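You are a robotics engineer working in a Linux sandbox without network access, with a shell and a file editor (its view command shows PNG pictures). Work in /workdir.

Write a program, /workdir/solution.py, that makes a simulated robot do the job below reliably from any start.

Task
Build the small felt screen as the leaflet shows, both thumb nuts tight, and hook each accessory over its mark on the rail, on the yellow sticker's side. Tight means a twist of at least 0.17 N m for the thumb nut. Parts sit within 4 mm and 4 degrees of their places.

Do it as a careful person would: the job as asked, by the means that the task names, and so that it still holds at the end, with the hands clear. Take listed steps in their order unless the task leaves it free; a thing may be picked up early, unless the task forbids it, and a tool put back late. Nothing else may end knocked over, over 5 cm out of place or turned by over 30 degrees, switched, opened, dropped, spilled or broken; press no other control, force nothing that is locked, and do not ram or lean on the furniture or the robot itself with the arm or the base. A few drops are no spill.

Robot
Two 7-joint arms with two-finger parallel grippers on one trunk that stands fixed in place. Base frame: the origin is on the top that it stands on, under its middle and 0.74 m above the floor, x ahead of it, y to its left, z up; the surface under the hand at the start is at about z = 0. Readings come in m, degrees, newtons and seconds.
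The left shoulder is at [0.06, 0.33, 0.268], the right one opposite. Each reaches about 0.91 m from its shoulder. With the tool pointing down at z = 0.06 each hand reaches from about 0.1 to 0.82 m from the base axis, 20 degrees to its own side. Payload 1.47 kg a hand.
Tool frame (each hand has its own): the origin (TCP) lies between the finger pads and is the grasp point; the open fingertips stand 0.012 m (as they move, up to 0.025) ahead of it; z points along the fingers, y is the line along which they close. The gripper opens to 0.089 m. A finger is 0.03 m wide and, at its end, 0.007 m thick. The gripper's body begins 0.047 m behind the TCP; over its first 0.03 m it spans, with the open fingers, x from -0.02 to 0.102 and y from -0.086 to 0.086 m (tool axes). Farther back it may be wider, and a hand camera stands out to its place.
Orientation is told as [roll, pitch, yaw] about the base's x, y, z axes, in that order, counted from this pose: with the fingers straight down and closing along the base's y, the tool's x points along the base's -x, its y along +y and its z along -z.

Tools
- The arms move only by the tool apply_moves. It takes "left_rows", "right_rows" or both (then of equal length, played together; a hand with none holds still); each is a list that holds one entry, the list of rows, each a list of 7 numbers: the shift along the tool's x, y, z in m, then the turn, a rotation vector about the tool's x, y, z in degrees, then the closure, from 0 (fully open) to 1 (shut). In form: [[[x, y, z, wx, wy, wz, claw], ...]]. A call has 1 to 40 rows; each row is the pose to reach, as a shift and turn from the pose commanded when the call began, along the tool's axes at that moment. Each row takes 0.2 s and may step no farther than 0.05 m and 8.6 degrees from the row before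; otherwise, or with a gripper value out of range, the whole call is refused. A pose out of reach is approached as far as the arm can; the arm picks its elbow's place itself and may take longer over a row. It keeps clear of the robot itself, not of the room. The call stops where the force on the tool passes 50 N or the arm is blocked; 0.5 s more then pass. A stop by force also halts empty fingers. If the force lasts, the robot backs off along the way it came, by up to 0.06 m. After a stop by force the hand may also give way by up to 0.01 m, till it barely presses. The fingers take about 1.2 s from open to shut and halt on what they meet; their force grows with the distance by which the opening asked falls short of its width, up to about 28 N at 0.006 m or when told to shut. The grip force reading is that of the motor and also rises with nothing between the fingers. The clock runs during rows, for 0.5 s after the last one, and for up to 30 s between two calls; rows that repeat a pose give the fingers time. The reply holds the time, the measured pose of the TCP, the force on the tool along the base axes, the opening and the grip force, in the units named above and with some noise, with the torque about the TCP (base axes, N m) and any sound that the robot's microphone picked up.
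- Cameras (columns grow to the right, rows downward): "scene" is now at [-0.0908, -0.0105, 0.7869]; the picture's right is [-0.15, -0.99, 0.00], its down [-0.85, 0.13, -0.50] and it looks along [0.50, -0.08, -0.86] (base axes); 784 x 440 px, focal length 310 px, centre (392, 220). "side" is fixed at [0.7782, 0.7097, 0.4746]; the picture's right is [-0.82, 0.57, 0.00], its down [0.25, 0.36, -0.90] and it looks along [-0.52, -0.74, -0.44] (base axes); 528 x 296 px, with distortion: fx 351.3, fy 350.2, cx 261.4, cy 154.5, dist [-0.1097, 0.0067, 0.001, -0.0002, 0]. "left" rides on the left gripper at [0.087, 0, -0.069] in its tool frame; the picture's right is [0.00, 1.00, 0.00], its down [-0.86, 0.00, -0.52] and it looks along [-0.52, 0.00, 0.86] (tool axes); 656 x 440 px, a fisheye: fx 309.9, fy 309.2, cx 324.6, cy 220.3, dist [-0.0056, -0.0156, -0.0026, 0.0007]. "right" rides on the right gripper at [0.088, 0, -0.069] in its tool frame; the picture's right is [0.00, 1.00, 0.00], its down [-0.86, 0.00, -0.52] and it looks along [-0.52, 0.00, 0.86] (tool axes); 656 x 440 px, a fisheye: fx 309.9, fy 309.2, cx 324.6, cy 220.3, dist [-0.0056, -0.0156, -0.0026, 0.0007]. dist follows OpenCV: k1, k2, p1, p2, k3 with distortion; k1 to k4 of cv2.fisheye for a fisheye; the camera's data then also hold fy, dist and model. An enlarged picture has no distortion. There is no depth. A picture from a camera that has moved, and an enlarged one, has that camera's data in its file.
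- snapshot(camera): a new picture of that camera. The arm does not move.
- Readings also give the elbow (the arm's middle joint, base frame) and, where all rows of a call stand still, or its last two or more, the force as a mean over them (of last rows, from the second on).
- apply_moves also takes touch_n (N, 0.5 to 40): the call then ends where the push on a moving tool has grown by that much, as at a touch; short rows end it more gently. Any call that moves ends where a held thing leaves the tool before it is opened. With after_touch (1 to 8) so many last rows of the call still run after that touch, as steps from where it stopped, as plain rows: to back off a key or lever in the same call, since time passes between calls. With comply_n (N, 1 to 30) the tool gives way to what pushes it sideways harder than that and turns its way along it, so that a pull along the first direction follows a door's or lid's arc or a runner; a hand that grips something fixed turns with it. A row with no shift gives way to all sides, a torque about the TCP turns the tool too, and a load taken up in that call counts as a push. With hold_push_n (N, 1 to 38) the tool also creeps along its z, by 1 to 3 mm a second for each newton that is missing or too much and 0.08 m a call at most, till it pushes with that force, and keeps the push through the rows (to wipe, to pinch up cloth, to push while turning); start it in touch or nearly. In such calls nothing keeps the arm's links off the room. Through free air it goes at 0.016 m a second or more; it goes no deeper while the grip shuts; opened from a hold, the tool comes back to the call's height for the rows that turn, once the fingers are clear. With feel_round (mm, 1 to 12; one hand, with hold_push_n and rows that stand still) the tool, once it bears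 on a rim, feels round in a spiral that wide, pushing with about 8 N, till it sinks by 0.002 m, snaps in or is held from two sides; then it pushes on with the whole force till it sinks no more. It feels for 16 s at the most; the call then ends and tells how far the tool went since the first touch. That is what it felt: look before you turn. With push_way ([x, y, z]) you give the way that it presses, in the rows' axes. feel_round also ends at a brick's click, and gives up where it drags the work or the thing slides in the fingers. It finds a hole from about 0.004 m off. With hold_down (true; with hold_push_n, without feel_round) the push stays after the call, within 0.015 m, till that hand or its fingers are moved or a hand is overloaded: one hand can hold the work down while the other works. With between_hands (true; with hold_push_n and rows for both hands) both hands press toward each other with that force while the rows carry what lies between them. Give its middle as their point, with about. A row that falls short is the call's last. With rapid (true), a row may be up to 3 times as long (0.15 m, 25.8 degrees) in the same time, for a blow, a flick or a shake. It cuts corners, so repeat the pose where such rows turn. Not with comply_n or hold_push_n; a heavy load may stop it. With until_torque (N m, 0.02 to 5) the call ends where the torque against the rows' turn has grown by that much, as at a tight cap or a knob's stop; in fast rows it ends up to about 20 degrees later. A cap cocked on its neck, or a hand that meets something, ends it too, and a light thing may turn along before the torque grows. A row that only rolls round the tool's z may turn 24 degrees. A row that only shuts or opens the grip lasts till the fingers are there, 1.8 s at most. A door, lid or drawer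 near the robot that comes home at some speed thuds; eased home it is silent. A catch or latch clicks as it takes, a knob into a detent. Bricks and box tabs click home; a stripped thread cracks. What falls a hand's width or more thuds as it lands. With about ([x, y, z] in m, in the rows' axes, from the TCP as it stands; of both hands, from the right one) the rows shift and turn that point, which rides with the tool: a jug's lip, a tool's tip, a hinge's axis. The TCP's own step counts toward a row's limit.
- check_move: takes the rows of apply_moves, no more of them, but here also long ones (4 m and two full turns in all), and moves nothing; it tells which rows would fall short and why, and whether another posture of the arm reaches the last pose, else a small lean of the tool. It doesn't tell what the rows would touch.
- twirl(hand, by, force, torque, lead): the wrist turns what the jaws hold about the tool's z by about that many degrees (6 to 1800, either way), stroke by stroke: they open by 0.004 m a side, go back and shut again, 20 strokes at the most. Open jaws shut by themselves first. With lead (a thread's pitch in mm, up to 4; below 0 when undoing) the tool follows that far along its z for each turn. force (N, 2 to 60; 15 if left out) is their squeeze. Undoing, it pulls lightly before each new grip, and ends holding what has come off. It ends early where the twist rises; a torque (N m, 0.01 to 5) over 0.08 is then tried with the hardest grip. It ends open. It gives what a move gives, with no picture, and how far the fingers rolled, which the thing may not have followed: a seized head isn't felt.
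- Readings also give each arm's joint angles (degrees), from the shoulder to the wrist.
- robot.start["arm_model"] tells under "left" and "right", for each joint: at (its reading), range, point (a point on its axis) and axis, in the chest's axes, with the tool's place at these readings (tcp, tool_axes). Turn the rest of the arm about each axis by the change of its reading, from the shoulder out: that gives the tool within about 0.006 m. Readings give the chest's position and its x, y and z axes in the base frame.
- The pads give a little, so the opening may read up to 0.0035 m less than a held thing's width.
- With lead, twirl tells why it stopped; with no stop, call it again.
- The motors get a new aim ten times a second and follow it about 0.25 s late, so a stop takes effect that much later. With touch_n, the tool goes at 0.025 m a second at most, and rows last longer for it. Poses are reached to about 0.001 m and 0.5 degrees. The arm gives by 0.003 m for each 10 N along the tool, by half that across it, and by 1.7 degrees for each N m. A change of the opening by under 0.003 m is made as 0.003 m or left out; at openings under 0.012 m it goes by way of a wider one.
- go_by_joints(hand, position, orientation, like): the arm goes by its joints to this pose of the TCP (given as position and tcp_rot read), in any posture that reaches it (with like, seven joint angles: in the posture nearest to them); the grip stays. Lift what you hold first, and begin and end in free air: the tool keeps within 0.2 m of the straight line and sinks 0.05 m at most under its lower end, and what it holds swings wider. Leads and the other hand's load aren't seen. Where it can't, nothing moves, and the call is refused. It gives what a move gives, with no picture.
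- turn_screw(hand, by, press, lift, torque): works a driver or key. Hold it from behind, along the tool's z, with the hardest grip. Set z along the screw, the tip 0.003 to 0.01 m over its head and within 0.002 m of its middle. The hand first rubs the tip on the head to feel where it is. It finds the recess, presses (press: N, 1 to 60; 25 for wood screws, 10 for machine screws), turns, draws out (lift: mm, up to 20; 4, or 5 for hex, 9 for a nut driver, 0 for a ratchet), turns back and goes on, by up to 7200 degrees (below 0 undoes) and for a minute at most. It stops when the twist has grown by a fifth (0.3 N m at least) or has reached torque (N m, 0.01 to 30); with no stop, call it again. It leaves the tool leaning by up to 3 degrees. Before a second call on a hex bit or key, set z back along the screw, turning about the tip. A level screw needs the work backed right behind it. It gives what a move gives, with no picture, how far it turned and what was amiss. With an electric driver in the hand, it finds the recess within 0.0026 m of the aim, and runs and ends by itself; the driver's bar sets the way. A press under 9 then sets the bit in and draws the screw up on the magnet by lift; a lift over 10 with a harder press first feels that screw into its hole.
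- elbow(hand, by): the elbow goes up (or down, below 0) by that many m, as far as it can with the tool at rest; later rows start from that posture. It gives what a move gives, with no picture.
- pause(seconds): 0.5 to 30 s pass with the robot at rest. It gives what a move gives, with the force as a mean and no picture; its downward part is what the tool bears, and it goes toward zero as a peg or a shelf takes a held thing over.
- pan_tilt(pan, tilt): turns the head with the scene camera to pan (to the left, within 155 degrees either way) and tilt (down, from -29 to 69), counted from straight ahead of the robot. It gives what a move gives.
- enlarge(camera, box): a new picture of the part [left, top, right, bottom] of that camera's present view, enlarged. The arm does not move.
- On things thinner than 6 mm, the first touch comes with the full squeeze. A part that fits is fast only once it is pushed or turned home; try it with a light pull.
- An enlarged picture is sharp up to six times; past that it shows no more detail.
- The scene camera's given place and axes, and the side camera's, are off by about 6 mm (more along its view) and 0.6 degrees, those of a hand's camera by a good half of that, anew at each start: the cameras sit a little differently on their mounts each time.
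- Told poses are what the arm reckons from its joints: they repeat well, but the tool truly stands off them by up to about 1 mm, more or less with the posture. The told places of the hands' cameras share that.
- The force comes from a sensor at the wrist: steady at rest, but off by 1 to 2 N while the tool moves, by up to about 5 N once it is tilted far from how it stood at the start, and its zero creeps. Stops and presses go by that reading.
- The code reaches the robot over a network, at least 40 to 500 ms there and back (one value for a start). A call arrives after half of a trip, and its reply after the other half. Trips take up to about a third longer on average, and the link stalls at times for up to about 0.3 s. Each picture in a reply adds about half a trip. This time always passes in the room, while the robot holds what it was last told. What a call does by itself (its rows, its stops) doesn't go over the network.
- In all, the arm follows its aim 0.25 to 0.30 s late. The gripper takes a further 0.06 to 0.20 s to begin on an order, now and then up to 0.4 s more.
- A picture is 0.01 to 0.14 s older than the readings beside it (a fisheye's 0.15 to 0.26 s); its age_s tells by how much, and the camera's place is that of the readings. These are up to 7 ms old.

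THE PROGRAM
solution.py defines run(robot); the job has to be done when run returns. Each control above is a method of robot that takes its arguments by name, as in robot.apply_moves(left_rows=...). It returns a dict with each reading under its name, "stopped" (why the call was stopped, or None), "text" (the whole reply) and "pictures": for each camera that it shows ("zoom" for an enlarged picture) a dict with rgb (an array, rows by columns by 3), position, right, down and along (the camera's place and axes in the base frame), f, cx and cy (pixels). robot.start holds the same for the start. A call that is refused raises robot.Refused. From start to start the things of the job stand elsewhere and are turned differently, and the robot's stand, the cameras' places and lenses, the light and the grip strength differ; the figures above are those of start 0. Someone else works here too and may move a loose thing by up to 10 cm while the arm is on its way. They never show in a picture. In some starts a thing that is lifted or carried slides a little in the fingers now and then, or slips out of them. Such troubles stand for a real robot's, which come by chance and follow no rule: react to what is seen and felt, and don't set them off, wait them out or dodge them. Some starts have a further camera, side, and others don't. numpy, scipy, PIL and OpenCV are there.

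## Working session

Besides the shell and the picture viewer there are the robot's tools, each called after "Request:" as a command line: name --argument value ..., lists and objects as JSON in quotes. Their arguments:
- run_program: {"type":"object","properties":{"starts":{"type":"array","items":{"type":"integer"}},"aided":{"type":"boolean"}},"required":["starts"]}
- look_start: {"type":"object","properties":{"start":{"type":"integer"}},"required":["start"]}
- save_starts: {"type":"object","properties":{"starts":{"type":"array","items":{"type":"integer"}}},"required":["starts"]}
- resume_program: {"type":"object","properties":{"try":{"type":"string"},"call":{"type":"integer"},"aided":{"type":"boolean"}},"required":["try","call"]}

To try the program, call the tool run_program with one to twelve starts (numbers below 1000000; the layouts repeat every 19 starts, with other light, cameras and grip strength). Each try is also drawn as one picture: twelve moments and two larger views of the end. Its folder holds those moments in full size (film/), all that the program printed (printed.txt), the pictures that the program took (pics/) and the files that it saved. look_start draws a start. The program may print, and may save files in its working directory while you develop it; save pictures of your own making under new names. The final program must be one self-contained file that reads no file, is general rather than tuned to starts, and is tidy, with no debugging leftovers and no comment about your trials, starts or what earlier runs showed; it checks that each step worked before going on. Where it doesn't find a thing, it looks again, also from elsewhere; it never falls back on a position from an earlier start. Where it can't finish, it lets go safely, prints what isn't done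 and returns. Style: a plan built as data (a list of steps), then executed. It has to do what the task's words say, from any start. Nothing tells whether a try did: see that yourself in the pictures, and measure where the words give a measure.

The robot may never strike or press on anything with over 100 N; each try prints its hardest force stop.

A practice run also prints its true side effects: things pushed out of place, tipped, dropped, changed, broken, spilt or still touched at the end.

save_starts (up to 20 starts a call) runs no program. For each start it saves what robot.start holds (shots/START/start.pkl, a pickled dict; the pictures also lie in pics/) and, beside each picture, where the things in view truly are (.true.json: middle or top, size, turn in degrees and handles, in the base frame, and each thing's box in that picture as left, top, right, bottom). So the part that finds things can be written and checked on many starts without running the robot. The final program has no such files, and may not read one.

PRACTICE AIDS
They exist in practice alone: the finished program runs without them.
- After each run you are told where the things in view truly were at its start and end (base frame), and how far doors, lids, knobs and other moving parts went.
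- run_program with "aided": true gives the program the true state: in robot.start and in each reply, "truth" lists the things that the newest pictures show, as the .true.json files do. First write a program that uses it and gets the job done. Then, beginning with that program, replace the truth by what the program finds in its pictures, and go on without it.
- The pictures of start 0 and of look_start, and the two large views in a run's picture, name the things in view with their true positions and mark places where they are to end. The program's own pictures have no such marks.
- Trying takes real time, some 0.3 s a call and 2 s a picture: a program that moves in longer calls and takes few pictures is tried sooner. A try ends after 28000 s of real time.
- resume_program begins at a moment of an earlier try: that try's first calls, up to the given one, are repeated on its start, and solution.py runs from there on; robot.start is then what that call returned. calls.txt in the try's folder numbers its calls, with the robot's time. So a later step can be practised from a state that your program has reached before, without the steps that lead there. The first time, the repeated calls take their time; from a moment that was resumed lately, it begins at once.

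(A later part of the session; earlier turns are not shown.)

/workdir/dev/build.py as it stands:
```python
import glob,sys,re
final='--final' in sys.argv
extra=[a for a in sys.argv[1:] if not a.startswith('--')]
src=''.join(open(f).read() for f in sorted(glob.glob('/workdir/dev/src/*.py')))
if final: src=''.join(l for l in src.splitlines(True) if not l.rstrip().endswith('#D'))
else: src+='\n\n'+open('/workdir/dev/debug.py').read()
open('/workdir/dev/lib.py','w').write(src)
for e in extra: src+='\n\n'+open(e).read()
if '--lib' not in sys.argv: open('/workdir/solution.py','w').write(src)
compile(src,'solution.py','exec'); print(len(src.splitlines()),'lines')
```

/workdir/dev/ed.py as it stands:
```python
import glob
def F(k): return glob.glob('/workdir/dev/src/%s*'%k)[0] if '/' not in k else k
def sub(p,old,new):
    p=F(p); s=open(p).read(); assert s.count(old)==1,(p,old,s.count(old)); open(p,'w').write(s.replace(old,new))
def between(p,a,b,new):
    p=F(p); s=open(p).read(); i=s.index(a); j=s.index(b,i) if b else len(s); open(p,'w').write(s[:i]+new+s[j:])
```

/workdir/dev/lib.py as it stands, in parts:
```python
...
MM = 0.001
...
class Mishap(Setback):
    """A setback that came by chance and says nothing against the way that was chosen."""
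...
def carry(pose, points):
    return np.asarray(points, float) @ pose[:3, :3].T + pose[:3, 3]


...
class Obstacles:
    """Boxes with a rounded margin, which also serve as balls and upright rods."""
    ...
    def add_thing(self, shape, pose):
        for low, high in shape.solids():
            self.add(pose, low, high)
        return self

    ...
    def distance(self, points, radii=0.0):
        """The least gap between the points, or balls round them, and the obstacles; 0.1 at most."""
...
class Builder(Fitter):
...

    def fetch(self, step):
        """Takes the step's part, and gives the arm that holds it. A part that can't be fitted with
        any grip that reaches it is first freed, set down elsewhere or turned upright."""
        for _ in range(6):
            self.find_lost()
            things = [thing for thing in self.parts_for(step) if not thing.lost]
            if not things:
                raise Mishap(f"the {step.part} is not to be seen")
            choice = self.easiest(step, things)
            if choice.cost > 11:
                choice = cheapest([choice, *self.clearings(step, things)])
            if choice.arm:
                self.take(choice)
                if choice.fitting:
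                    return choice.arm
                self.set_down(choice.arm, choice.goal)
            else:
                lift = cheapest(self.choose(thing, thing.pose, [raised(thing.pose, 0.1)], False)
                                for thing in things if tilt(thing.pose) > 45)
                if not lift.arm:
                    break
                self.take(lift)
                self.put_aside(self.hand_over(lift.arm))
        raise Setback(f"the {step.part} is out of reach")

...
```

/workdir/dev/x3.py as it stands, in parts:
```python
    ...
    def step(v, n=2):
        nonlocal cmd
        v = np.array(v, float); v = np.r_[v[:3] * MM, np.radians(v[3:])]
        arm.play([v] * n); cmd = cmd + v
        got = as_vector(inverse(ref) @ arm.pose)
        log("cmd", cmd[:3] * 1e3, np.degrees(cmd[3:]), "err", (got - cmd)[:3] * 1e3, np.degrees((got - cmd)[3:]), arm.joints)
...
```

```bash
cd /workdir && python3 - <<'E'
import sys; sys.path.insert(0,'dev')
from ed import *
sub('70','''                raise Mishap(f"the {step.part} is not to be seen")
''','''                raise Mishap(f"the {step.part} is not to be seen")
            things = [thing for thing in things if self.is_in_the_way(step, thing)] or things
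''')
sub('70','''    def fetch(self, step):''','''    def is_in_the_way(self, step, thing):
        """Whether one of two like parts lies where the other would have to go."""
        skin = carry(self.foot @ step.place, thing.shape.skin)
        return Obstacles().add_thing(thing.shape, thing.pose).distance(np.vstack([skin, skin + (0, 0, 0.03)])) < 10 * MM

    def fetch(self, step):''')
E
cat > dev/xcfg.py <<'E'
SEED, UNTIL, CALLS, COUNT = 7, 11, (1, 22), 2
KINDS = ["post", "post", "grey panel", "blue panel", "rail", "nut", "nut", "pen cup", "card pocket", "clip dish", "headset hook"]
E
python3 dev/build.py dev/xcfg.py dev/xdrop.py; sed -n 1,200p dev/mock.py | grep -n "def \|class \|argv" | head -20; (cd dev; timeout 400 python3 mock.py 3 12 2>&1 | tail -5 | cut -c1-200)
```

```text
2475 lines
6:def mlog(*a,level=1): LOG.append(' '.join(str(np.round(x,3).tolist() if isinstance(x,(np.ndarray,float)) else x) for x in a))
10:class Fake:
11:    class Refused(Exception): pass
12:    def __init__(s,start):
15:    def reply(s,stopped=None):
21:    def track(s,k,pose):
30:    def apply_moves(s,**kw):
39:    def go_by_joints(s,hand,like,**k): s.j[hand]=np.array(like); return s.reply()
40:    def check_move(s,**kw):
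44:    def twirl(s,hand,**k): s.w[hand]=.036; return s.reply('rose to the torque')
46:class Dry(Builder):
47:    def best_match(s,pictures,shape,guess,*a,**k): return 1.0,guess
48:    def grasp(s,arm,thing,grip): s.choice=Choice(grip=grip); Builder.grasp(arm,thing,grip)
49:    def inspect(s,group,guess,rests,distance): return guess
50:def layout(n):
65:def one(n,prepare=None):
80:    for o in Pool(2).imap(one,[int(x) for x in sys.argv[1:]] or range(19)): print(o,flush=True)
 3 ok  10s 241 por:0.0 por:0.0 pal:0.5 par:4.2 ral:0.5 nur:1.4 nul:12. nur:1.0 pol:1.5 cul:1.3 hol:1.6 dil:1.3
12 ok  20s 500 por:0.0 por:0.9 par:0.0 pal:0.0 rar:0.5 nul:0.9 cur:6.5 nur:5.5 nur:0.9 pol:1.5 cul:1.3 hol:1.4 dir:2.3
```

Request:
run_program --starts '[133,134,135,136,137,138,139,140,141,142,143,144]' --aided true

```text
start 133: the program ran to its end; ended at 1724 s after 915 calls; force stops 0; side effects: none; picture: runs/047_start133/film.png
truly, at the start (base frame, m): screen foot middle [0.315, -0.002, 0.016], turned -94.0 degrees; grooved post middle [0.405, -0.431, 0.101], turned -70.0 degrees; grooved post middle [0.47, -0.407, 0.101], turned -70.0 degrees; grey felt panel middle [0.376, -0.324, 0.045], turned 0.0 degrees; blue felt panel middle [0.376, -0.276, 0.045], turned 0.0 degrees; top rail middle [0.411, -0.08, 0.007], turned -89.0 degrees; pen cup middle [0.554, 0.354, 0.047], turned 100.0 degrees; card pocket middle [0.16, 0.014, 0.034], turned 38.0 degrees; clip dish middle [0.216, 0.302, 0.027], turned -62.0 degrees; headset hook middle [0.507, 0.272, 0.037], turned -69.0 degrees; thumb nut middle [0.167, 0.129, 0.011], turned 93.0 degrees; thumb nut middle [0.331, 0.391, 0.011], turned 13.0 degrees; leaflet middle [0.592, -0.033, 0.133], turned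 -88.0 degrees; panel holder middle [0.376, -0.3, 0.014], turned -90.0 degrees; post holder middle [0.437, -0.419, 0.014], turned -70.0 degrees
truly, at the end (base frame, m): screen foot middle [0.315, -0.002, 0.016], turned -94.0 degrees; grooved post middle [0.338, 0.146, 0.099], turned 85.0 degrees; grooved post middle [0.316, -0.152, 0.099], turned 85.0 degrees; grey felt panel middle [0.327, -0.003, 0.065], turned 86.0 degrees; blue felt panel middle [0.327, -0.003, 0.131], turned -94.0 degrees; top rail middle [0.327, -0.003, 0.172], turned 86.0 degrees; pen cup middle [0.315, 0.093, 0.135], turned -94.0 degrees; card pocket middle [0.315, 0.03, 0.148], turned -94.0 degrees; clip dish middle [0.302, -0.034, 0.155], turned -94.0 degrees; headset hook middle [0.298, -0.097, 0.145], turned -94.0 degrees; thumb nut middle [0.339, 0.146, 0.19], turned -173.0 degrees; thumb nut middle [0.316, -0.152, 0.19], turned -68.0 degrees
post at -150 mm along the foot: the first post slipped out of the fingers

start 134: the program ran to its end; ended at 980 s after 790 calls; force stops 0; side effects: none; picture: runs/047_start134/film.png
truly, at the start (base frame, m): screen foot middle [0.329, -0.377, 0.016], turned -91.0 degrees; grooved post middle [0.637, -0.652, 0.101], turned -23.0 degrees; grooved post middle [0.664, -0.587, 0.101], turned -23.0 degrees; grey felt panel middle [0.683, -0.437, 0.045], turned 57.0 degrees; blue felt panel middle [0.643, -0.411, 0.045], turned 57.0 degrees; top rail middle [0.507, -0.243, 0.007], turned -46.0 degrees; pen cup middle [0.275, 0.089, 0.047], turned 64.0 degrees; card pocket middle [0.446, -0.083, 0.034], turned 155.0 degrees; clip dish middle [0.157, -0.135, 0.027], turned 177.0 degrees; headset hook middle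 [0.287, -0.07, 0.037], turned -116.0 degrees; thumb nut middle [0.344, 0.025, 0.011], turned 49.0 degrees; thumb nut middle [0.167, 0.017, 0.011], turned 33.0 degrees; leaflet middle [0.624, -0.038, 0.133], turned -47.0 degrees; panel holder middle [0.663, -0.424, 0.014], turned -33.0 degrees; post holder middle [0.65, -0.62, 0.014], turned -23.0 degrees
truly, at the end (base frame, m): screen foot middle [0.329, -0.377, 0.016], turned -91.0 degrees; grooved post middle [0.343, -0.228, 0.099], turned -91.0 degrees; grooved post middle [0.34, -0.528, 0.099], turned -90.0 degrees; grey felt panel middle [0.341, -0.378, 0.065], turned 90.0 degrees; blue felt panel middle [0.392, -0.296, 0.033], turned -90.0 degrees; top rail middle [0.507, -0.243, 0.007], turned -46.0 degrees; pen cup middle [0.275, 0.089, 0.047], turned 64.0 degrees; card pocket middle [0.446, -0.083, 0.034], turned 155.0 degrees; clip dish middle [0.157, -0.135, 0.027], turned 177.0 degrees; headset hook middle [0.287, -0.07, 0.037], turned -116.0 degrees; thumb nut middle [0.344, 0.025, 0.011], turned 49.0 degrees; thumb nut middle [0.167, 0.017, 0.011], turned 33.0 degrees
post at -150 mm along the foot: the second post slipped out of the fingers
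blue panel at +0 mm along the foot: the blue panel slipped out of the fingers
blue panel at +0 mm along the foot: the blue panel is out of reach
blue panel at +0 mm along the foot: the blue panel is out of reach
blue panel at +0 mm along the foot: the blue panel is out of reach
blue panel at +0 mm along the foot: the blue panel is out of reach
blue panel at +0 mm along the foot: the blue panel is out of reach
blue panel at +0 mm along the foot: the blue panel is out of reach

start 135: the program ran to its end; ended at 1905 s after 1069 calls; force stops 0; side effects: none; picture: runs/047_start135/film.png
truly, at the start (base frame, m): screen foot middle [0.403, -0.203, 0.016], turned -45.0 degrees; grooved post middle [0.605, -0.539, 0.101], turned -63.0 degrees; grooved post middle [0.667, -0.507, 0.101], turned -63.0 degrees; grey felt panel middle [0.694, -0.354, 0.045], turned 41.0 degrees; blue felt panel middle [0.662, -0.318, 0.045], turned 41.0 degrees; top rail middle [0.35, -0.395, 0.007], turned -17.0 degrees; pen cup middle [0.288, 0.092, 0.047], turned 113.0 degrees; card pocket middle [0.17, -0.289, 0.034], turned 41.0 degrees; clip dish middle [0.116, 0.04, 0.027], turned 55.0 degrees; headset hook middle [0.167, 0.185, 0.037], turned 128.0 degrees; thumb nut middle [0.507, -0.09, 0.011], turned -130.0 degrees; thumb nut middle [0.157, -0.068, 0.011], turned -84.0 degrees; leaflet middle [0.631, 0.011, 0.133], turned -47.0 degrees; leaflet middle [0.507, 0.464, 0.133], turned 135.0 degrees; panel holder middle [0.678, -0.336, 0.014], turned -49.0 degrees
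truly, at the end (base frame, m): screen foot middle [0.403, -0.203, 0.016], turned -45.0 degrees; grooved post middle [0.306, -0.088, 0.099], turned 134.0 degrees; grooved post middle [0.517, -0.301, 0.099], turned -46.0 degrees; grey felt panel middle [0.412, -0.195, 0.065], turned -45.0 degrees; blue felt panel middle [0.412, -0.194, 0.131], turned -45.0 degrees; top rail middle [0.412, -0.194, 0.172], turned -45.0 degrees; pen cup middle [0.332, -0.14, 0.135], turned -45.0 degrees; card pocket middle [0.38, -0.182, 0.148], turned -45.0 degrees; clip dish middle [0.419, -0.233, 0.155], turned -45.0 degrees; headset hook middle [0.463, -0.277, 0.145], turned -45.0 degrees; thumb nut middle [0.517, -0.301, 0.19], turned -106.0 degrees; thumb nut middle [0.306, -0.088, 0.19], turned -122.0 degrees
nut at +150 mm along the foot: the first nut slipped out of the fingers
nut at +150 mm along the foot: the grip on the first nut failed

start 136: the program ran to its end; ended at 572 s after 377 calls; force stops 0; side effects: none; picture: runs/047_start136/film.png
truly, at the start (base frame, m): screen foot middle [0.28, -0.033, 0.016], turned -94.0 degrees; grooved post middle [0.359, -0.45, 0.101], turned -59.0 degrees; grooved post middle [0.419, -0.415, 0.101], turned -59.0 degrees; grey felt panel middle [0.305, -0.294, 0.045], turned -1.0 degrees; blue felt panel middle [0.306, -0.246, 0.045], turned -1.0 degrees; top rail middle [0.433, -0.036, 0.007], turned -91.0 degrees; pen cup middle [0.4, 0.192, 0.047], turned -36.0 degrees; card pocket middle [0.532, 0.366, 0.034], turned -173.0 degrees; clip dish middle [0.4, 0.388, 0.027], turned 157.0 degrees; headset hook middle [0.505, 0.02, 0.037], turned 11.0 degrees; thumb nut middle [0.145, 0.288, 0.011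], turned 39.0 degrees; thumb nut middle [0.136, 0.096, 0.011], turned -179.0 degrees; panel holder middle [0.305, -0.27, 0.014], turned -91.0 degrees; leaflet middle [0.644, -0.006, 0.133], turned -88.0 degrees; post holder middle [0.389, -0.433, 0.014], turned -59.0 degrees
truly, at the end (base frame, m): screen foot middle [0.28, -0.033, 0.016], turned -94.0 degrees; grooved post middle [0.281, -0.183, 0.099], turned 86.0 degrees; grooved post middle [0.304, 0.116, 0.099], turned 86.0 degrees; grey felt panel middle [0.223, -0.027, 0.013], turned -95.0 degrees; blue felt panel middle [0.306, -0.246, 0.045], turned -1.0 degrees; top rail middle [0.433, -0.036, 0.007], turned -91.0 degrees; pen cup middle [0.4, 0.192, 0.047], turned -36.0 degrees; card pocket middle [0.532, 0.366, 0.034], turned -173.0 degrees; clip dish middle [0.4, 0.388, 0.027], turned 157.0 degrees; headset hook middle [0.505, 0.02, 0.037], turned 11.0 degrees; thumb nut middle [0.145, 0.288, 0.011], turned 39.0 degrees; thumb nut middle [0.136, 0.096, 0.011], turned -179.0 degrees
grey panel at +0 mm along the foot: the grey panel slipped out of the fingers
grey panel at +0 mm along the foot: the grey panel is out of reach
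grey panel at +0 mm along the foot: the grey panel is out of reach
grey panel at +0 mm along the foot: the grey panel is out of reach
grey panel at +0 mm along the foot: the grey panel is out of reach
grey panel at +0 mm along the foot: the grey panel is out of reach
grey panel at +0 mm along the foot: the grey panel is out of reach

start 137: the program ran to its end; ended at 896 s after 492 calls; force stops 0; side effects: none; picture: runs/047_start137/film.png
truly, at the start (base frame, m): screen foot middle [0.207, -0.043, 0.016], turned 119.0 degrees; grooved post middle [0.365, -0.422, 0.101], turned -103.0 degrees; grooved post middle [0.433, -0.438, 0.101], turned -103.0 degrees; grey felt panel middle [0.482, -0.326, 0.045], turned 16.0 degrees; blue felt panel middle [0.469, -0.28, 0.045], turned 16.0 degrees; top rail middle [0.389, 0.043, 0.007], turned -93.0 degrees; pen cup middle [0.307, 0.288, 0.047], turned 118.0 degrees; card pocket middle [0.131, 0.198, 0.034], turned -174.0 degrees; clip dish middle [0.426, 0.413, 0.027], turned -7.0 degrees; headset hook middle [0.468, 0.216, 0.037], turned -149.0 degrees; thumb nut middle [0.45, -0.054, 0.011], turned 105.0 degrees; thumb nut middle [0.501, 0.046, 0.011], turned 127.0 degrees; panel holder middle [0.476, -0.303, 0.014], turned -74.0 degrees; leaflet middle [0.648, 0.084, 0.133], turned -90.0 degrees; post holder middle [0.399, -0.43, 0.014], turned -103.0 degrees
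truly, at the end (base frame, m): screen foot middle [0.207, -0.043, 0.016], turned 119.0 degrees; grooved post middle [0.27, -0.18, 0.099], turned 119.0 degrees; grooved post middle [0.123, 0.082, 0.099], turned 119.0 degrees; grey felt panel middle [0.197, -0.05, 0.065], turned 119.0 degrees; blue felt panel middle [0.187, 0.03, 0.042], turned 123.0 degrees; top rail middle [0.389, 0.043, 0.007], turned -93.0 degrees; pen cup middle [0.307, 0.288, 0.047], turned 118.0 degrees; card pocket middle [0.131, 0.201, 0.034], turned -174.0 degrees; clip dish middle [0.426, 0.413, 0.027], turned -7.0 degrees; headset hook middle [0.468, 0.216, 0.037], turned -149.0 degrees; thumb nut middle [0.45, -0.054, 0.011], turned 105.0 degrees; thumb nut middle [0.501, 0.046, 0.011], turned 127.0 degrees
post at -150 mm along the foot: the first post slipped out of the fingers
blue panel at +0 mm along the foot: the blue panel slipped out of the fingers
blue panel at +0 mm along the foot: the blue panel is out of reach
blue panel at +0 mm along the foot: the blue panel is out of reach
blue panel at +0 mm along the foot: the blue panel is out of reach
blue panel at +0 mm along the foot: the blue panel is out of reach
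blue panel at +0 mm along the foot: the blue panel is out of reach
blue panel at +0 mm along the foot: the blue panel is out of reach

start 138: the program ran to its end; ended at 1702 s after 1034 calls; force stops 0; side effects: none; picture: runs/047_start138/film.png
truly, at the start (base frame, m): screen foot middle [0.347, -0.035, 0.016], turned -93.0 degrees; grooved post middle [0.268, -0.439, 0.101], turned -99.0 degrees; grooved post middle [0.337, -0.45, 0.101], turned -99.0 degrees; grey felt panel middle [0.408, -0.367, 0.045], turned -6.0 degrees; blue felt panel middle [0.413, -0.319, 0.045], turned -6.0 degrees; top rail middle [0.435, -0.05, 0.007], turned -90.0 degrees; pen cup middle [0.443, 0.309, 0.047], turned 146.0 degrees; card pocket middle [0.557, 0.295, 0.034], turned -99.0 degrees; clip dish middle [0.107, 0.081, 0.027], turned 132.0 degrees; headset hook middle [0.335, 0.335, 0.037], turned -16.0 degrees; thumb nut middle [0.249, 0.204, 0.011], turned -163.0 degrees; thumb nut middle [0.367, 0.255, 0.011], turned 54.0 degrees; leaflet middle [0.621, 0.007, 0.133], turned -106.0 degrees; panel holder middle [0.411, -0.343, 0.014], turned -96.0 degrees
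truly, at the end (base frame, m): screen foot middle [0.347, -0.035, 0.016], turned -93.0 degrees; grooved post middle [0.35, -0.186, 0.099], turned -94.0 degrees; grooved post middle [0.368, 0.113, 0.099], turned -94.0 degrees; grey felt panel middle [0.359, -0.036, 0.065], turned -93.0 degrees; blue felt panel middle [0.359, -0.036, 0.131], turned -93.0 degrees; top rail middle [0.359, -0.035, 0.172], turned 87.0 degrees; pen cup middle [0.346, 0.062, 0.135], turned -93.0 degrees; card pocket middle [0.347, -0.004, 0.148], turned -93.0 degrees; clip dish middle [0.335, -0.065, 0.155], turned -93.0 degrees; headset hook middle [0.332, -0.131, 0.145], turned -93.0 degrees; thumb nut middle [0.368, 0.113, 0.19], turned 173.0 degrees; thumb nut middle [0.35, -0.186, 0.19], turned 59.0 degrees
clip dish at +32 mm along the foot: the clip dish is not where it was

start 139: the program ran to its end; ended at 1569 s after 911 calls; force stops 0; side effects: none; picture: runs/047_start139/film.png
truly, at the start (base frame, m): screen foot middle [0.231, -0.066, 0.016], turned -98.0 degrees; grooved post middle [0.261, -0.436, 0.101], turned -61.0 degrees; grooved post middle [0.322, -0.402, 0.101], turned -61.0 degrees; grey felt panel middle [0.395, -0.322, 0.045], turned 0.0 degrees; blue felt panel middle [0.395, -0.274, 0.045], turned 0.0 degrees; top rail middle [0.435, -0.098, 0.007], turned -127.0 degrees; pen cup middle [0.29, 0.381, 0.047], turned 19.0 degrees; card pocket middle [0.483, 0.359, 0.034], turned 53.0 degrees; clip dish middle [0.251, 0.268, 0.027], turned -118.0 degrees; headset hook middle [0.445, 0.162, 0.037], turned 175.0 degrees; thumb nut middle [0.36, 0.407, 0.011], turned 75.0 degrees; thumb nut middle [0.435, 0.075, 0.011], turned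 -122.0 degrees; panel holder middle [0.395, -0.298, 0.014], turned -90.0 degrees; leaflet middle [0.664, -0.009, 0.133], turned -89.0 degrees; post holder middle [0.292, -0.419, 0.014], turned -61.0 degrees
truly, at the end (base frame, m): screen foot middle [0.231, -0.066, 0.016], turned -98.0 degrees; grooved post middle [0.222, -0.216, 0.099], turned -99.0 degrees; grooved post middle [0.266, 0.081, 0.099], turned -99.0 degrees; grey felt panel middle [0.244, -0.067, 0.065], turned 82.0 degrees; blue felt panel middle [0.244, -0.067, 0.131], turned 82.0 degrees; top rail middle [0.244, -0.067, 0.172], turned -98.0 degrees; pen cup middle [0.239, 0.029, 0.135], turned -98.0 degrees; card pocket middle [0.234, -0.034, 0.148], turned -98.0 degrees; clip dish middle [0.217, -0.096, 0.155], turned -98.0 degrees; headset hook middle [0.208, -0.159, 0.145], turned -98.0 degrees; thumb nut middle [0.266, 0.081, 0.19], turned -80.0 degrees; thumb nut middle [0.221, -0.216, 0.19], turned 35.0 degrees
rail at +0 mm along the foot: the rail is not where it was
solution.py:693: RuntimeWarning: Mean of empty slice.
  ratings[members] = picture.look_up(layers, pixels, directions(way)).mean(1)
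  ret = um.true_divide(
card pocket at -32 mm along the foot: the card pocket slipped out of the fingers

start 140: the program ran to its end; ended at 1761 s after 956 calls; force stops 0; side effects: none; picture: runs/047_start140/film.png
truly, at the start (base frame, m): screen foot middle [0.272, -0.054, 0.016], turned 61.0 degrees; grooved post middle [0.251, -0.404, 0.101], turned -105.0 degrees; grooved post middle [0.319, -0.422, 0.101], turned -105.0 degrees; grey felt panel middle [0.462, -0.337, 0.045], turned -3.0 degrees; blue felt panel middle [0.465, -0.289, 0.045], turned -3.0 degrees; top rail middle [0.447, -0.059, 0.007], turned -90.0 degrees; pen cup middle [0.435, 0.181, 0.047], turned 127.0 degrees; card pocket middle [0.306, 0.275, 0.034], turned -137.0 degrees; clip dish middle [0.324, 0.186, 0.027], turned 73.0 degrees; headset hook middle [0.579, 0.303, 0.037], turned 98.0 degrees; thumb nut middle [0.496, 0.088, 0.011], turned -137.0 degrees; thumb nut middle [0.402, 0.291, 0.011], turned 83.0 degrees; panel holder middle [0.464, -0.313, 0.014], turned -93.0 degrees; leaflet middle [0.639, -0.04, 0.133], turned -89.0 degrees; post holder middle [0.285, -0.413, 0.014], turned -105.0 degrees
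truly, at the end (base frame, m): screen foot middle [0.272, -0.054, 0.016], turned 61.0 degrees; grooved post middle [0.334, 0.083, 0.099], turned -120.0 degrees; grooved post middle [0.189, -0.179, 0.099], turned -119.0 degrees; grey felt panel middle [0.261, -0.048, 0.065], turned 61.0 degrees; blue felt panel middle [0.261, -0.048, 0.131], turned 61.0 degrees; top rail middle [0.26, -0.049, 0.172], turned 61.0 degrees; pen cup middle [0.231, -0.14, 0.135], turned 61.0 degrees; card pocket middle [0.258, -0.082, 0.148], turned 61.0 degrees; clip dish middle [0.296, -0.03, 0.155], turned 61.0 degrees; headset hook middle [0.327, 0.026, 0.145], turned 61.0 degrees; thumb nut middle [0.189, -0.179, 0.19], turned -40.0 degrees; thumb nut middle [0.334, 0.083, 0.19], turned 146.0 degrees
post at -150 mm along the foot: the right hand fell short (stopped in row 2 (right hand): the force on the tool changed by as much as was asked; the commanded pose now lies on the row's line, as far along as the tool got)
post at -150 mm along the foot: the right hand fell short (out of reach)

start 141: the program ran to its end; ended at 1905 s after 964 calls; force stops 0; side effects: none; picture: runs/047_start141/film.png
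truly, at the start (base frame, m): screen foot middle [0.189, 0.04, 0.016], turned -99.0 degrees; grooved post middle [0.203, -0.301, 0.101], turned -122.0 degrees; grooved post middle [0.262, -0.338, 0.101], turned -122.0 degrees; grey felt panel middle [0.422, -0.227, 0.045], turned 1.0 degrees; blue felt panel middle [0.421, -0.179, 0.045], turned 1.0 degrees; top rail middle [0.515, 0.093, 0.007], turned 90.0 degrees; pen cup middle [0.337, 0.344, 0.047], turned -148.0 degrees; card pocket middle [0.384, 0.076, 0.034], turned -48.0 degrees; clip dish middle [0.242, 0.392, 0.027], turned -31.0 degrees; headset hook middle [0.359, 0.228, 0.037], turned 62.0 degrees; thumb nut middle [0.491, 0.4, 0.011], turned 89.0 degrees; thumb nut middle [0.334, 0.443, 0.011], turned 35.0 degrees; panel holder middle [0.422, -0.203, 0.014], turned -89.0 degrees; leaflet middle [0.67, 0.09, 0.133], turned -92.0 degrees; post holder middle [0.233, -0.32, 0.014], turned -122.0 degrees
truly, at the end (base frame, m): screen foot middle [0.189, 0.04, 0.016], turned -99.0 degrees; grooved post middle [0.177, -0.11, 0.099], turned -100.0 degrees; grooved post middle [0.225, 0.186, 0.099], turned -100.0 degrees; grey felt panel middle [0.201, 0.038, 0.065], turned 81.0 degrees; blue felt panel middle [0.201, 0.039, 0.131], turned 81.0 degrees; top rail middle [0.201, 0.039, 0.172], turned 81.0 degrees; pen cup middle [0.198, 0.137, 0.135], turned -99.0 degrees; card pocket middle [0.192, 0.073, 0.148], turned -99.0 degrees; clip dish middle [0.174, 0.01, 0.155], turned -99.0 degrees; headset hook middle [0.164, -0.053, 0.145], turned -99.0 degrees; thumb nut middle [0.225, 0.186, 0.19], turned -122.0 degrees; thumb nut middle [0.177, -0.11, 0.19], turned 34.0 degrees
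rail at +0 mm along the foot: the rail slipped out of the fingers
nut at +150 mm along the foot: the second nut does not go onto the stud

start 142: the program ran to its end; ended at 2049 s after 1857 calls; force stops 0; side effects: none; picture: runs/047_start142/film.png
truly, at the start (base frame, m): screen foot middle [0.236, -0.055, 0.016], turned -120.0 degrees; grooved post middle [0.355, -0.441, 0.101], turned -114.0 degrees; grooved post middle [0.419, -0.47, 0.101], turned -114.0 degrees; grey felt panel middle [0.392, -0.334, 0.045], turned -10.0 degrees; blue felt panel middle [0.4, -0.287, 0.045], turned -10.0 degrees; top rail middle [0.468, -0.061, 0.007], turned -108.0 degrees; pen cup middle [0.511, 0.343, 0.047], turned 125.0 degrees; card pocket middle [0.27, 0.27, 0.034], turned -33.0 degrees; clip dish middle [0.179, 0.376, 0.027], turned -3.0 degrees; headset hook middle [0.42, 0.193, 0.037], turned -166.0 degrees; thumb nut middle [0.231, 0.172, 0.011], turned -177.0 degrees; thumb nut middle [0.123, 0.191, 0.011], turned -63.0 degrees; panel holder middle [0.396, -0.311, 0.014], turned -100.0 degrees; leaflet middle [0.667, 0.0, 0.133], turned -88.0 degrees; post holder middle [0.387, -0.455, 0.014], turned -114.0 degrees
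truly, at the end (base frame, m): screen foot middle [0.236, -0.055, 0.016], turned -120.0 degrees; grooved post middle [0.321, 0.068, 0.099], turned -121.0 degrees; grooved post middle [0.172, -0.191, 0.099], turned 59.0 degrees; grey felt panel middle [0.247, -0.062, 0.065], turned 60.0 degrees; blue felt panel middle [0.247, -0.061, 0.131], turned 60.0 degrees; top rail middle [0.247, -0.061, 0.172], turned -120.0 degrees; pen cup middle [0.279, 0.032, 0.135], turned -120.0 degrees; card pocket middle [0.251, -0.026, 0.148], turned -120.0 degrees; clip dish middle [0.212, -0.077, 0.155], turned -120.0 degrees; headset hook middle [0.18, -0.134, 0.145], turned -120.0 degrees; thumb nut middle [0.321, 0.068, 0.19], turned -80.0 degrees; thumb nut middle [0.172, -0.191, 0.19], turned -53.0 degrees
blue panel at +0 mm along the foot: the blue panel slipped out of the fingers
blue panel at +0 mm along the foot: the blue panel is not where it was
headset hook at +96 mm along the foot: the right hand fell short (stopped in row 3 (right hand): the force on the tool changed by as much as was asked; the commanded pose now lies on the row's line, as far along as the tool got)
headset hook at +96 mm along the foot: the right hand fell short (stopped in row 5 (right hand): the force on the tool changed by as much as was asked; the commanded pose now lies on the row's line, as far along as the tool got)

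start 143: the program ran to its end; ended at 1851 s after 1056 calls; force stops 0; side effects: none; picture: runs/047_start143/film.png
truly, at the start (base frame, m): screen foot middle [0.185, -0.072, 0.016], turned -77.0 degrees; grooved post middle [0.185, -0.389, 0.101], turned -115.0 degrees; grooved post middle [0.248, -0.419, 0.101], turned -115.0 degrees; grey felt panel middle [0.395, -0.329, 0.045], turned 0.0 degrees; blue felt panel middle [0.395, -0.281, 0.045], turned 0.0 degrees; top rail middle [0.378, -0.037, 0.007], turned -96.0 degrees; pen cup middle [0.322, 0.187, 0.047], turned 148.0 degrees; card pocket middle [0.185, 0.162, 0.034], turned 110.0 degrees; clip dish middle [0.454, 0.195, 0.027], turned -55.0 degrees; headset hook middle [0.461, 0.061, 0.037], turned -13.0 degrees; thumb nut middle [0.472, -0.068, 0.011], turned -25.0 degrees; thumb nut middle [0.21, 0.401, 0.011], turned -89.0 degrees; panel holder middle [0.395, -0.305, 0.014], turned -90.0 degrees; leaflet middle [0.663, 0.003, 0.133], turned -89.0 degrees; post holder middle [0.217, -0.404, 0.014], turned -115.0 degrees
truly, at the end (base frame, m): screen foot middle [0.185, -0.072, 0.016], turned -77.0 degrees; grooved post middle [0.23, -0.216, 0.099], turned -78.0 degrees; grooved post middle [0.164, 0.077, 0.099], turned -78.0 degrees; grey felt panel middle [0.197, -0.07, 0.065], turned -77.0 degrees; blue felt panel middle [0.197, -0.069, 0.131], turned -77.0 degrees; top rail middle [0.197, -0.069, 0.172], turned 103.0 degrees; pen cup middle [0.157, 0.021, 0.135], turned -77.0 degrees; card pocket middle [0.175, -0.041, 0.148], turned -77.0 degrees; clip dish middle [0.182, -0.106, 0.155], turned -77.0 degrees; headset hook middle [0.197, -0.168, 0.145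], turned -77.0 degrees; thumb nut middle [0.164, 0.077, 0.19], turned -67.0 degrees; thumb nut middle [0.23, -0.216, 0.19], turned -9.0 degrees
grey panel at +0 mm along the foot: the grey panel slipped out of the fingers

start 144: the program ran to its end; ended at 2307 s after 1355 calls; force stops 0; side effects: none; picture: runs/047_start144/film.png
truly, at the start (base frame, m): screen foot middle [0.371, -0.044, 0.016], turned -91.0 degrees; grooved post middle [0.227, -0.447, 0.101], turned -56.0 degrees; grooved post middle [0.285, -0.407, 0.101], turned -56.0 degrees; grey felt panel middle [0.502, -0.338, 0.045], turned 22.0 degrees; blue felt panel middle [0.484, -0.294, 0.045], turned 22.0 degrees; top rail middle [0.499, 0.052, 0.007], turned 81.0 degrees; pen cup middle [0.214, 0.353, 0.047], turned -88.0 degrees; card pocket middle [0.342, 0.219, 0.034], turned 137.0 degrees; clip dish middle [0.517, 0.292, 0.027], turned -123.0 degrees; headset hook middle [0.228, -0.096, 0.037], turned -123.0 degrees; thumb nut middle [0.086, 0.129, 0.011], turned -158.0 degrees; thumb nut middle [0.325, 0.305, 0.011], turned -59.0 degrees; panel holder middle [0.493, -0.316, 0.014], turned -68.0 degrees; leaflet middle [0.656, 0.007, 0.133], turned -89.0 degrees; post holder middle [0.256, -0.427, 0.014], turned -56.0 degrees
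truly, at the end (base frame, m): screen foot middle [0.371, -0.044, 0.016], turned -91.0 degrees; grooved post middle [0.38, -0.194, 0.099], turned 88.0 degrees; grooved post middle [0.387, 0.105, 0.099], turned -91.0 degrees; grey felt panel middle [0.383, -0.044, 0.065], turned -91.0 degrees; blue felt panel middle [0.383, -0.044, 0.131], turned -91.0 degrees; top rail middle [0.384, -0.043, 0.172], turned 88.0 degrees; pen cup middle [0.368, 0.052, 0.135], turned -92.0 degrees; card pocket middle [0.37, -0.012, 0.148], turned -92.0 degrees; clip dish middle [0.36, -0.077, 0.155], turned -92.0 degrees; headset hook middle [0.358, -0.14, 0.145], turned -92.0 degrees; thumb nut middle [0.387, 0.105, 0.19], turned 153.0 degrees; thumb nut middle [0.38, -0.194, 0.19], turned -37.0 degrees
post at +150 mm along the foot: the right hand fell short (out of reach)
post at +150 mm along the foot: the right hand fell short (out of reach)
nut at -150 mm along the foot: the first nut slipped out of the fingers
nut at -150 mm along the foot: the second nut is not where it was
```

```bash
cd /workdir && ls dev/src && wc -l dev/src/*.py && cat dev/resume.txt | head -2 && grep -n "def rate_edges" -A32 dev/src/30_vision.py
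```

```text
10_geometry.py
20_shapes.py
30_vision.py
40_motion.py
45_things.py
50_bench.py
60_hands.py
70_job.py
80_run.py
   107 dev/src/10_geometry.py
   286 dev/src/20_shapes.py
   379 dev/src/30_vision.py
   252 dev/src/40_motion.py
   163 dev/src/45_things.py
   386 dev/src/50_bench.py
   254 dev/src/60_hands.py
   446 dev/src/70_job.py
    29 dev/src/80_run.py
  2302 total
290:def rate_edges(picture, layers, shape, poses, count):
291-    """How well the picture's edges go with the shape at each of many poses, judged by some points."""
292-    eyes = np.einsum("nji,nj->ni", poses[:, :3, :3], picture.eye[:3, 3] - poses[:, :3, 3])
293-    sides, ratings = np.rint(4 * eyes / lengths(eyes)[:, None]) @ (1, 10, 100), np.zeros(len(poses))
294-    for side in np.unique(sides):
295-        members = np.flatnonzero(sides == side)
296-        points, tangents, _ = shape.edges_from(eyes[members].mean(0))
297-        some = slice(None, None, len(points) // count + 1)
298-        pixels = picture.project(carry_all(poses[members], points[some]))
299-        way = picture.project(carry_all(poses[members], points[some] + 1e-4 * tangents[some])) - pixels
300-        ratings[members] = picture.look_up(layers, pixels, directions(way)).mean(1)
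301-    return ratings
302-
303-
304-def edge_equations(picture, shape, pose, reach):
305-    """Edge points with weighted offsets and levers; points far off or faint count for little."""
306-    points, offset, levers, distinct, company = picture.match_edges(shape, pose, reach)
307-    spread = max(0.3 * reach, 0.15 * MM, 0.3 * picture.pixel_size(pose[:3, 3]))
308-    weight = np.sqrt(distinct / (1 + (offset / spread) ** 2) * 2 / np.maximum(company, 3)) / spread
309-    return points, offset * weight, levers * weight[:, None]
310-
311-
312-def moment_rows(points, levers, pose):
313-    """How the offsets change with a small shift and turn of a body, in the axes of its pose."""
314-    return np.c_[levers @ pose[:3, :3], np.cross(points - pose[:3, 3], levers) @ pose[:3, :3]]
315-
316-
317-def narrowing(reach):
318-    """Search widths from reach down to half a millimetre, each used twice."""
319-    count = max(2, int(np.log(reach / (0.5 * MM)) / np.log(1.6)) + 1)
320-    return np.repeat(np.geomspace(reach, 0.5 * MM, count), 2)
321-
322-
```

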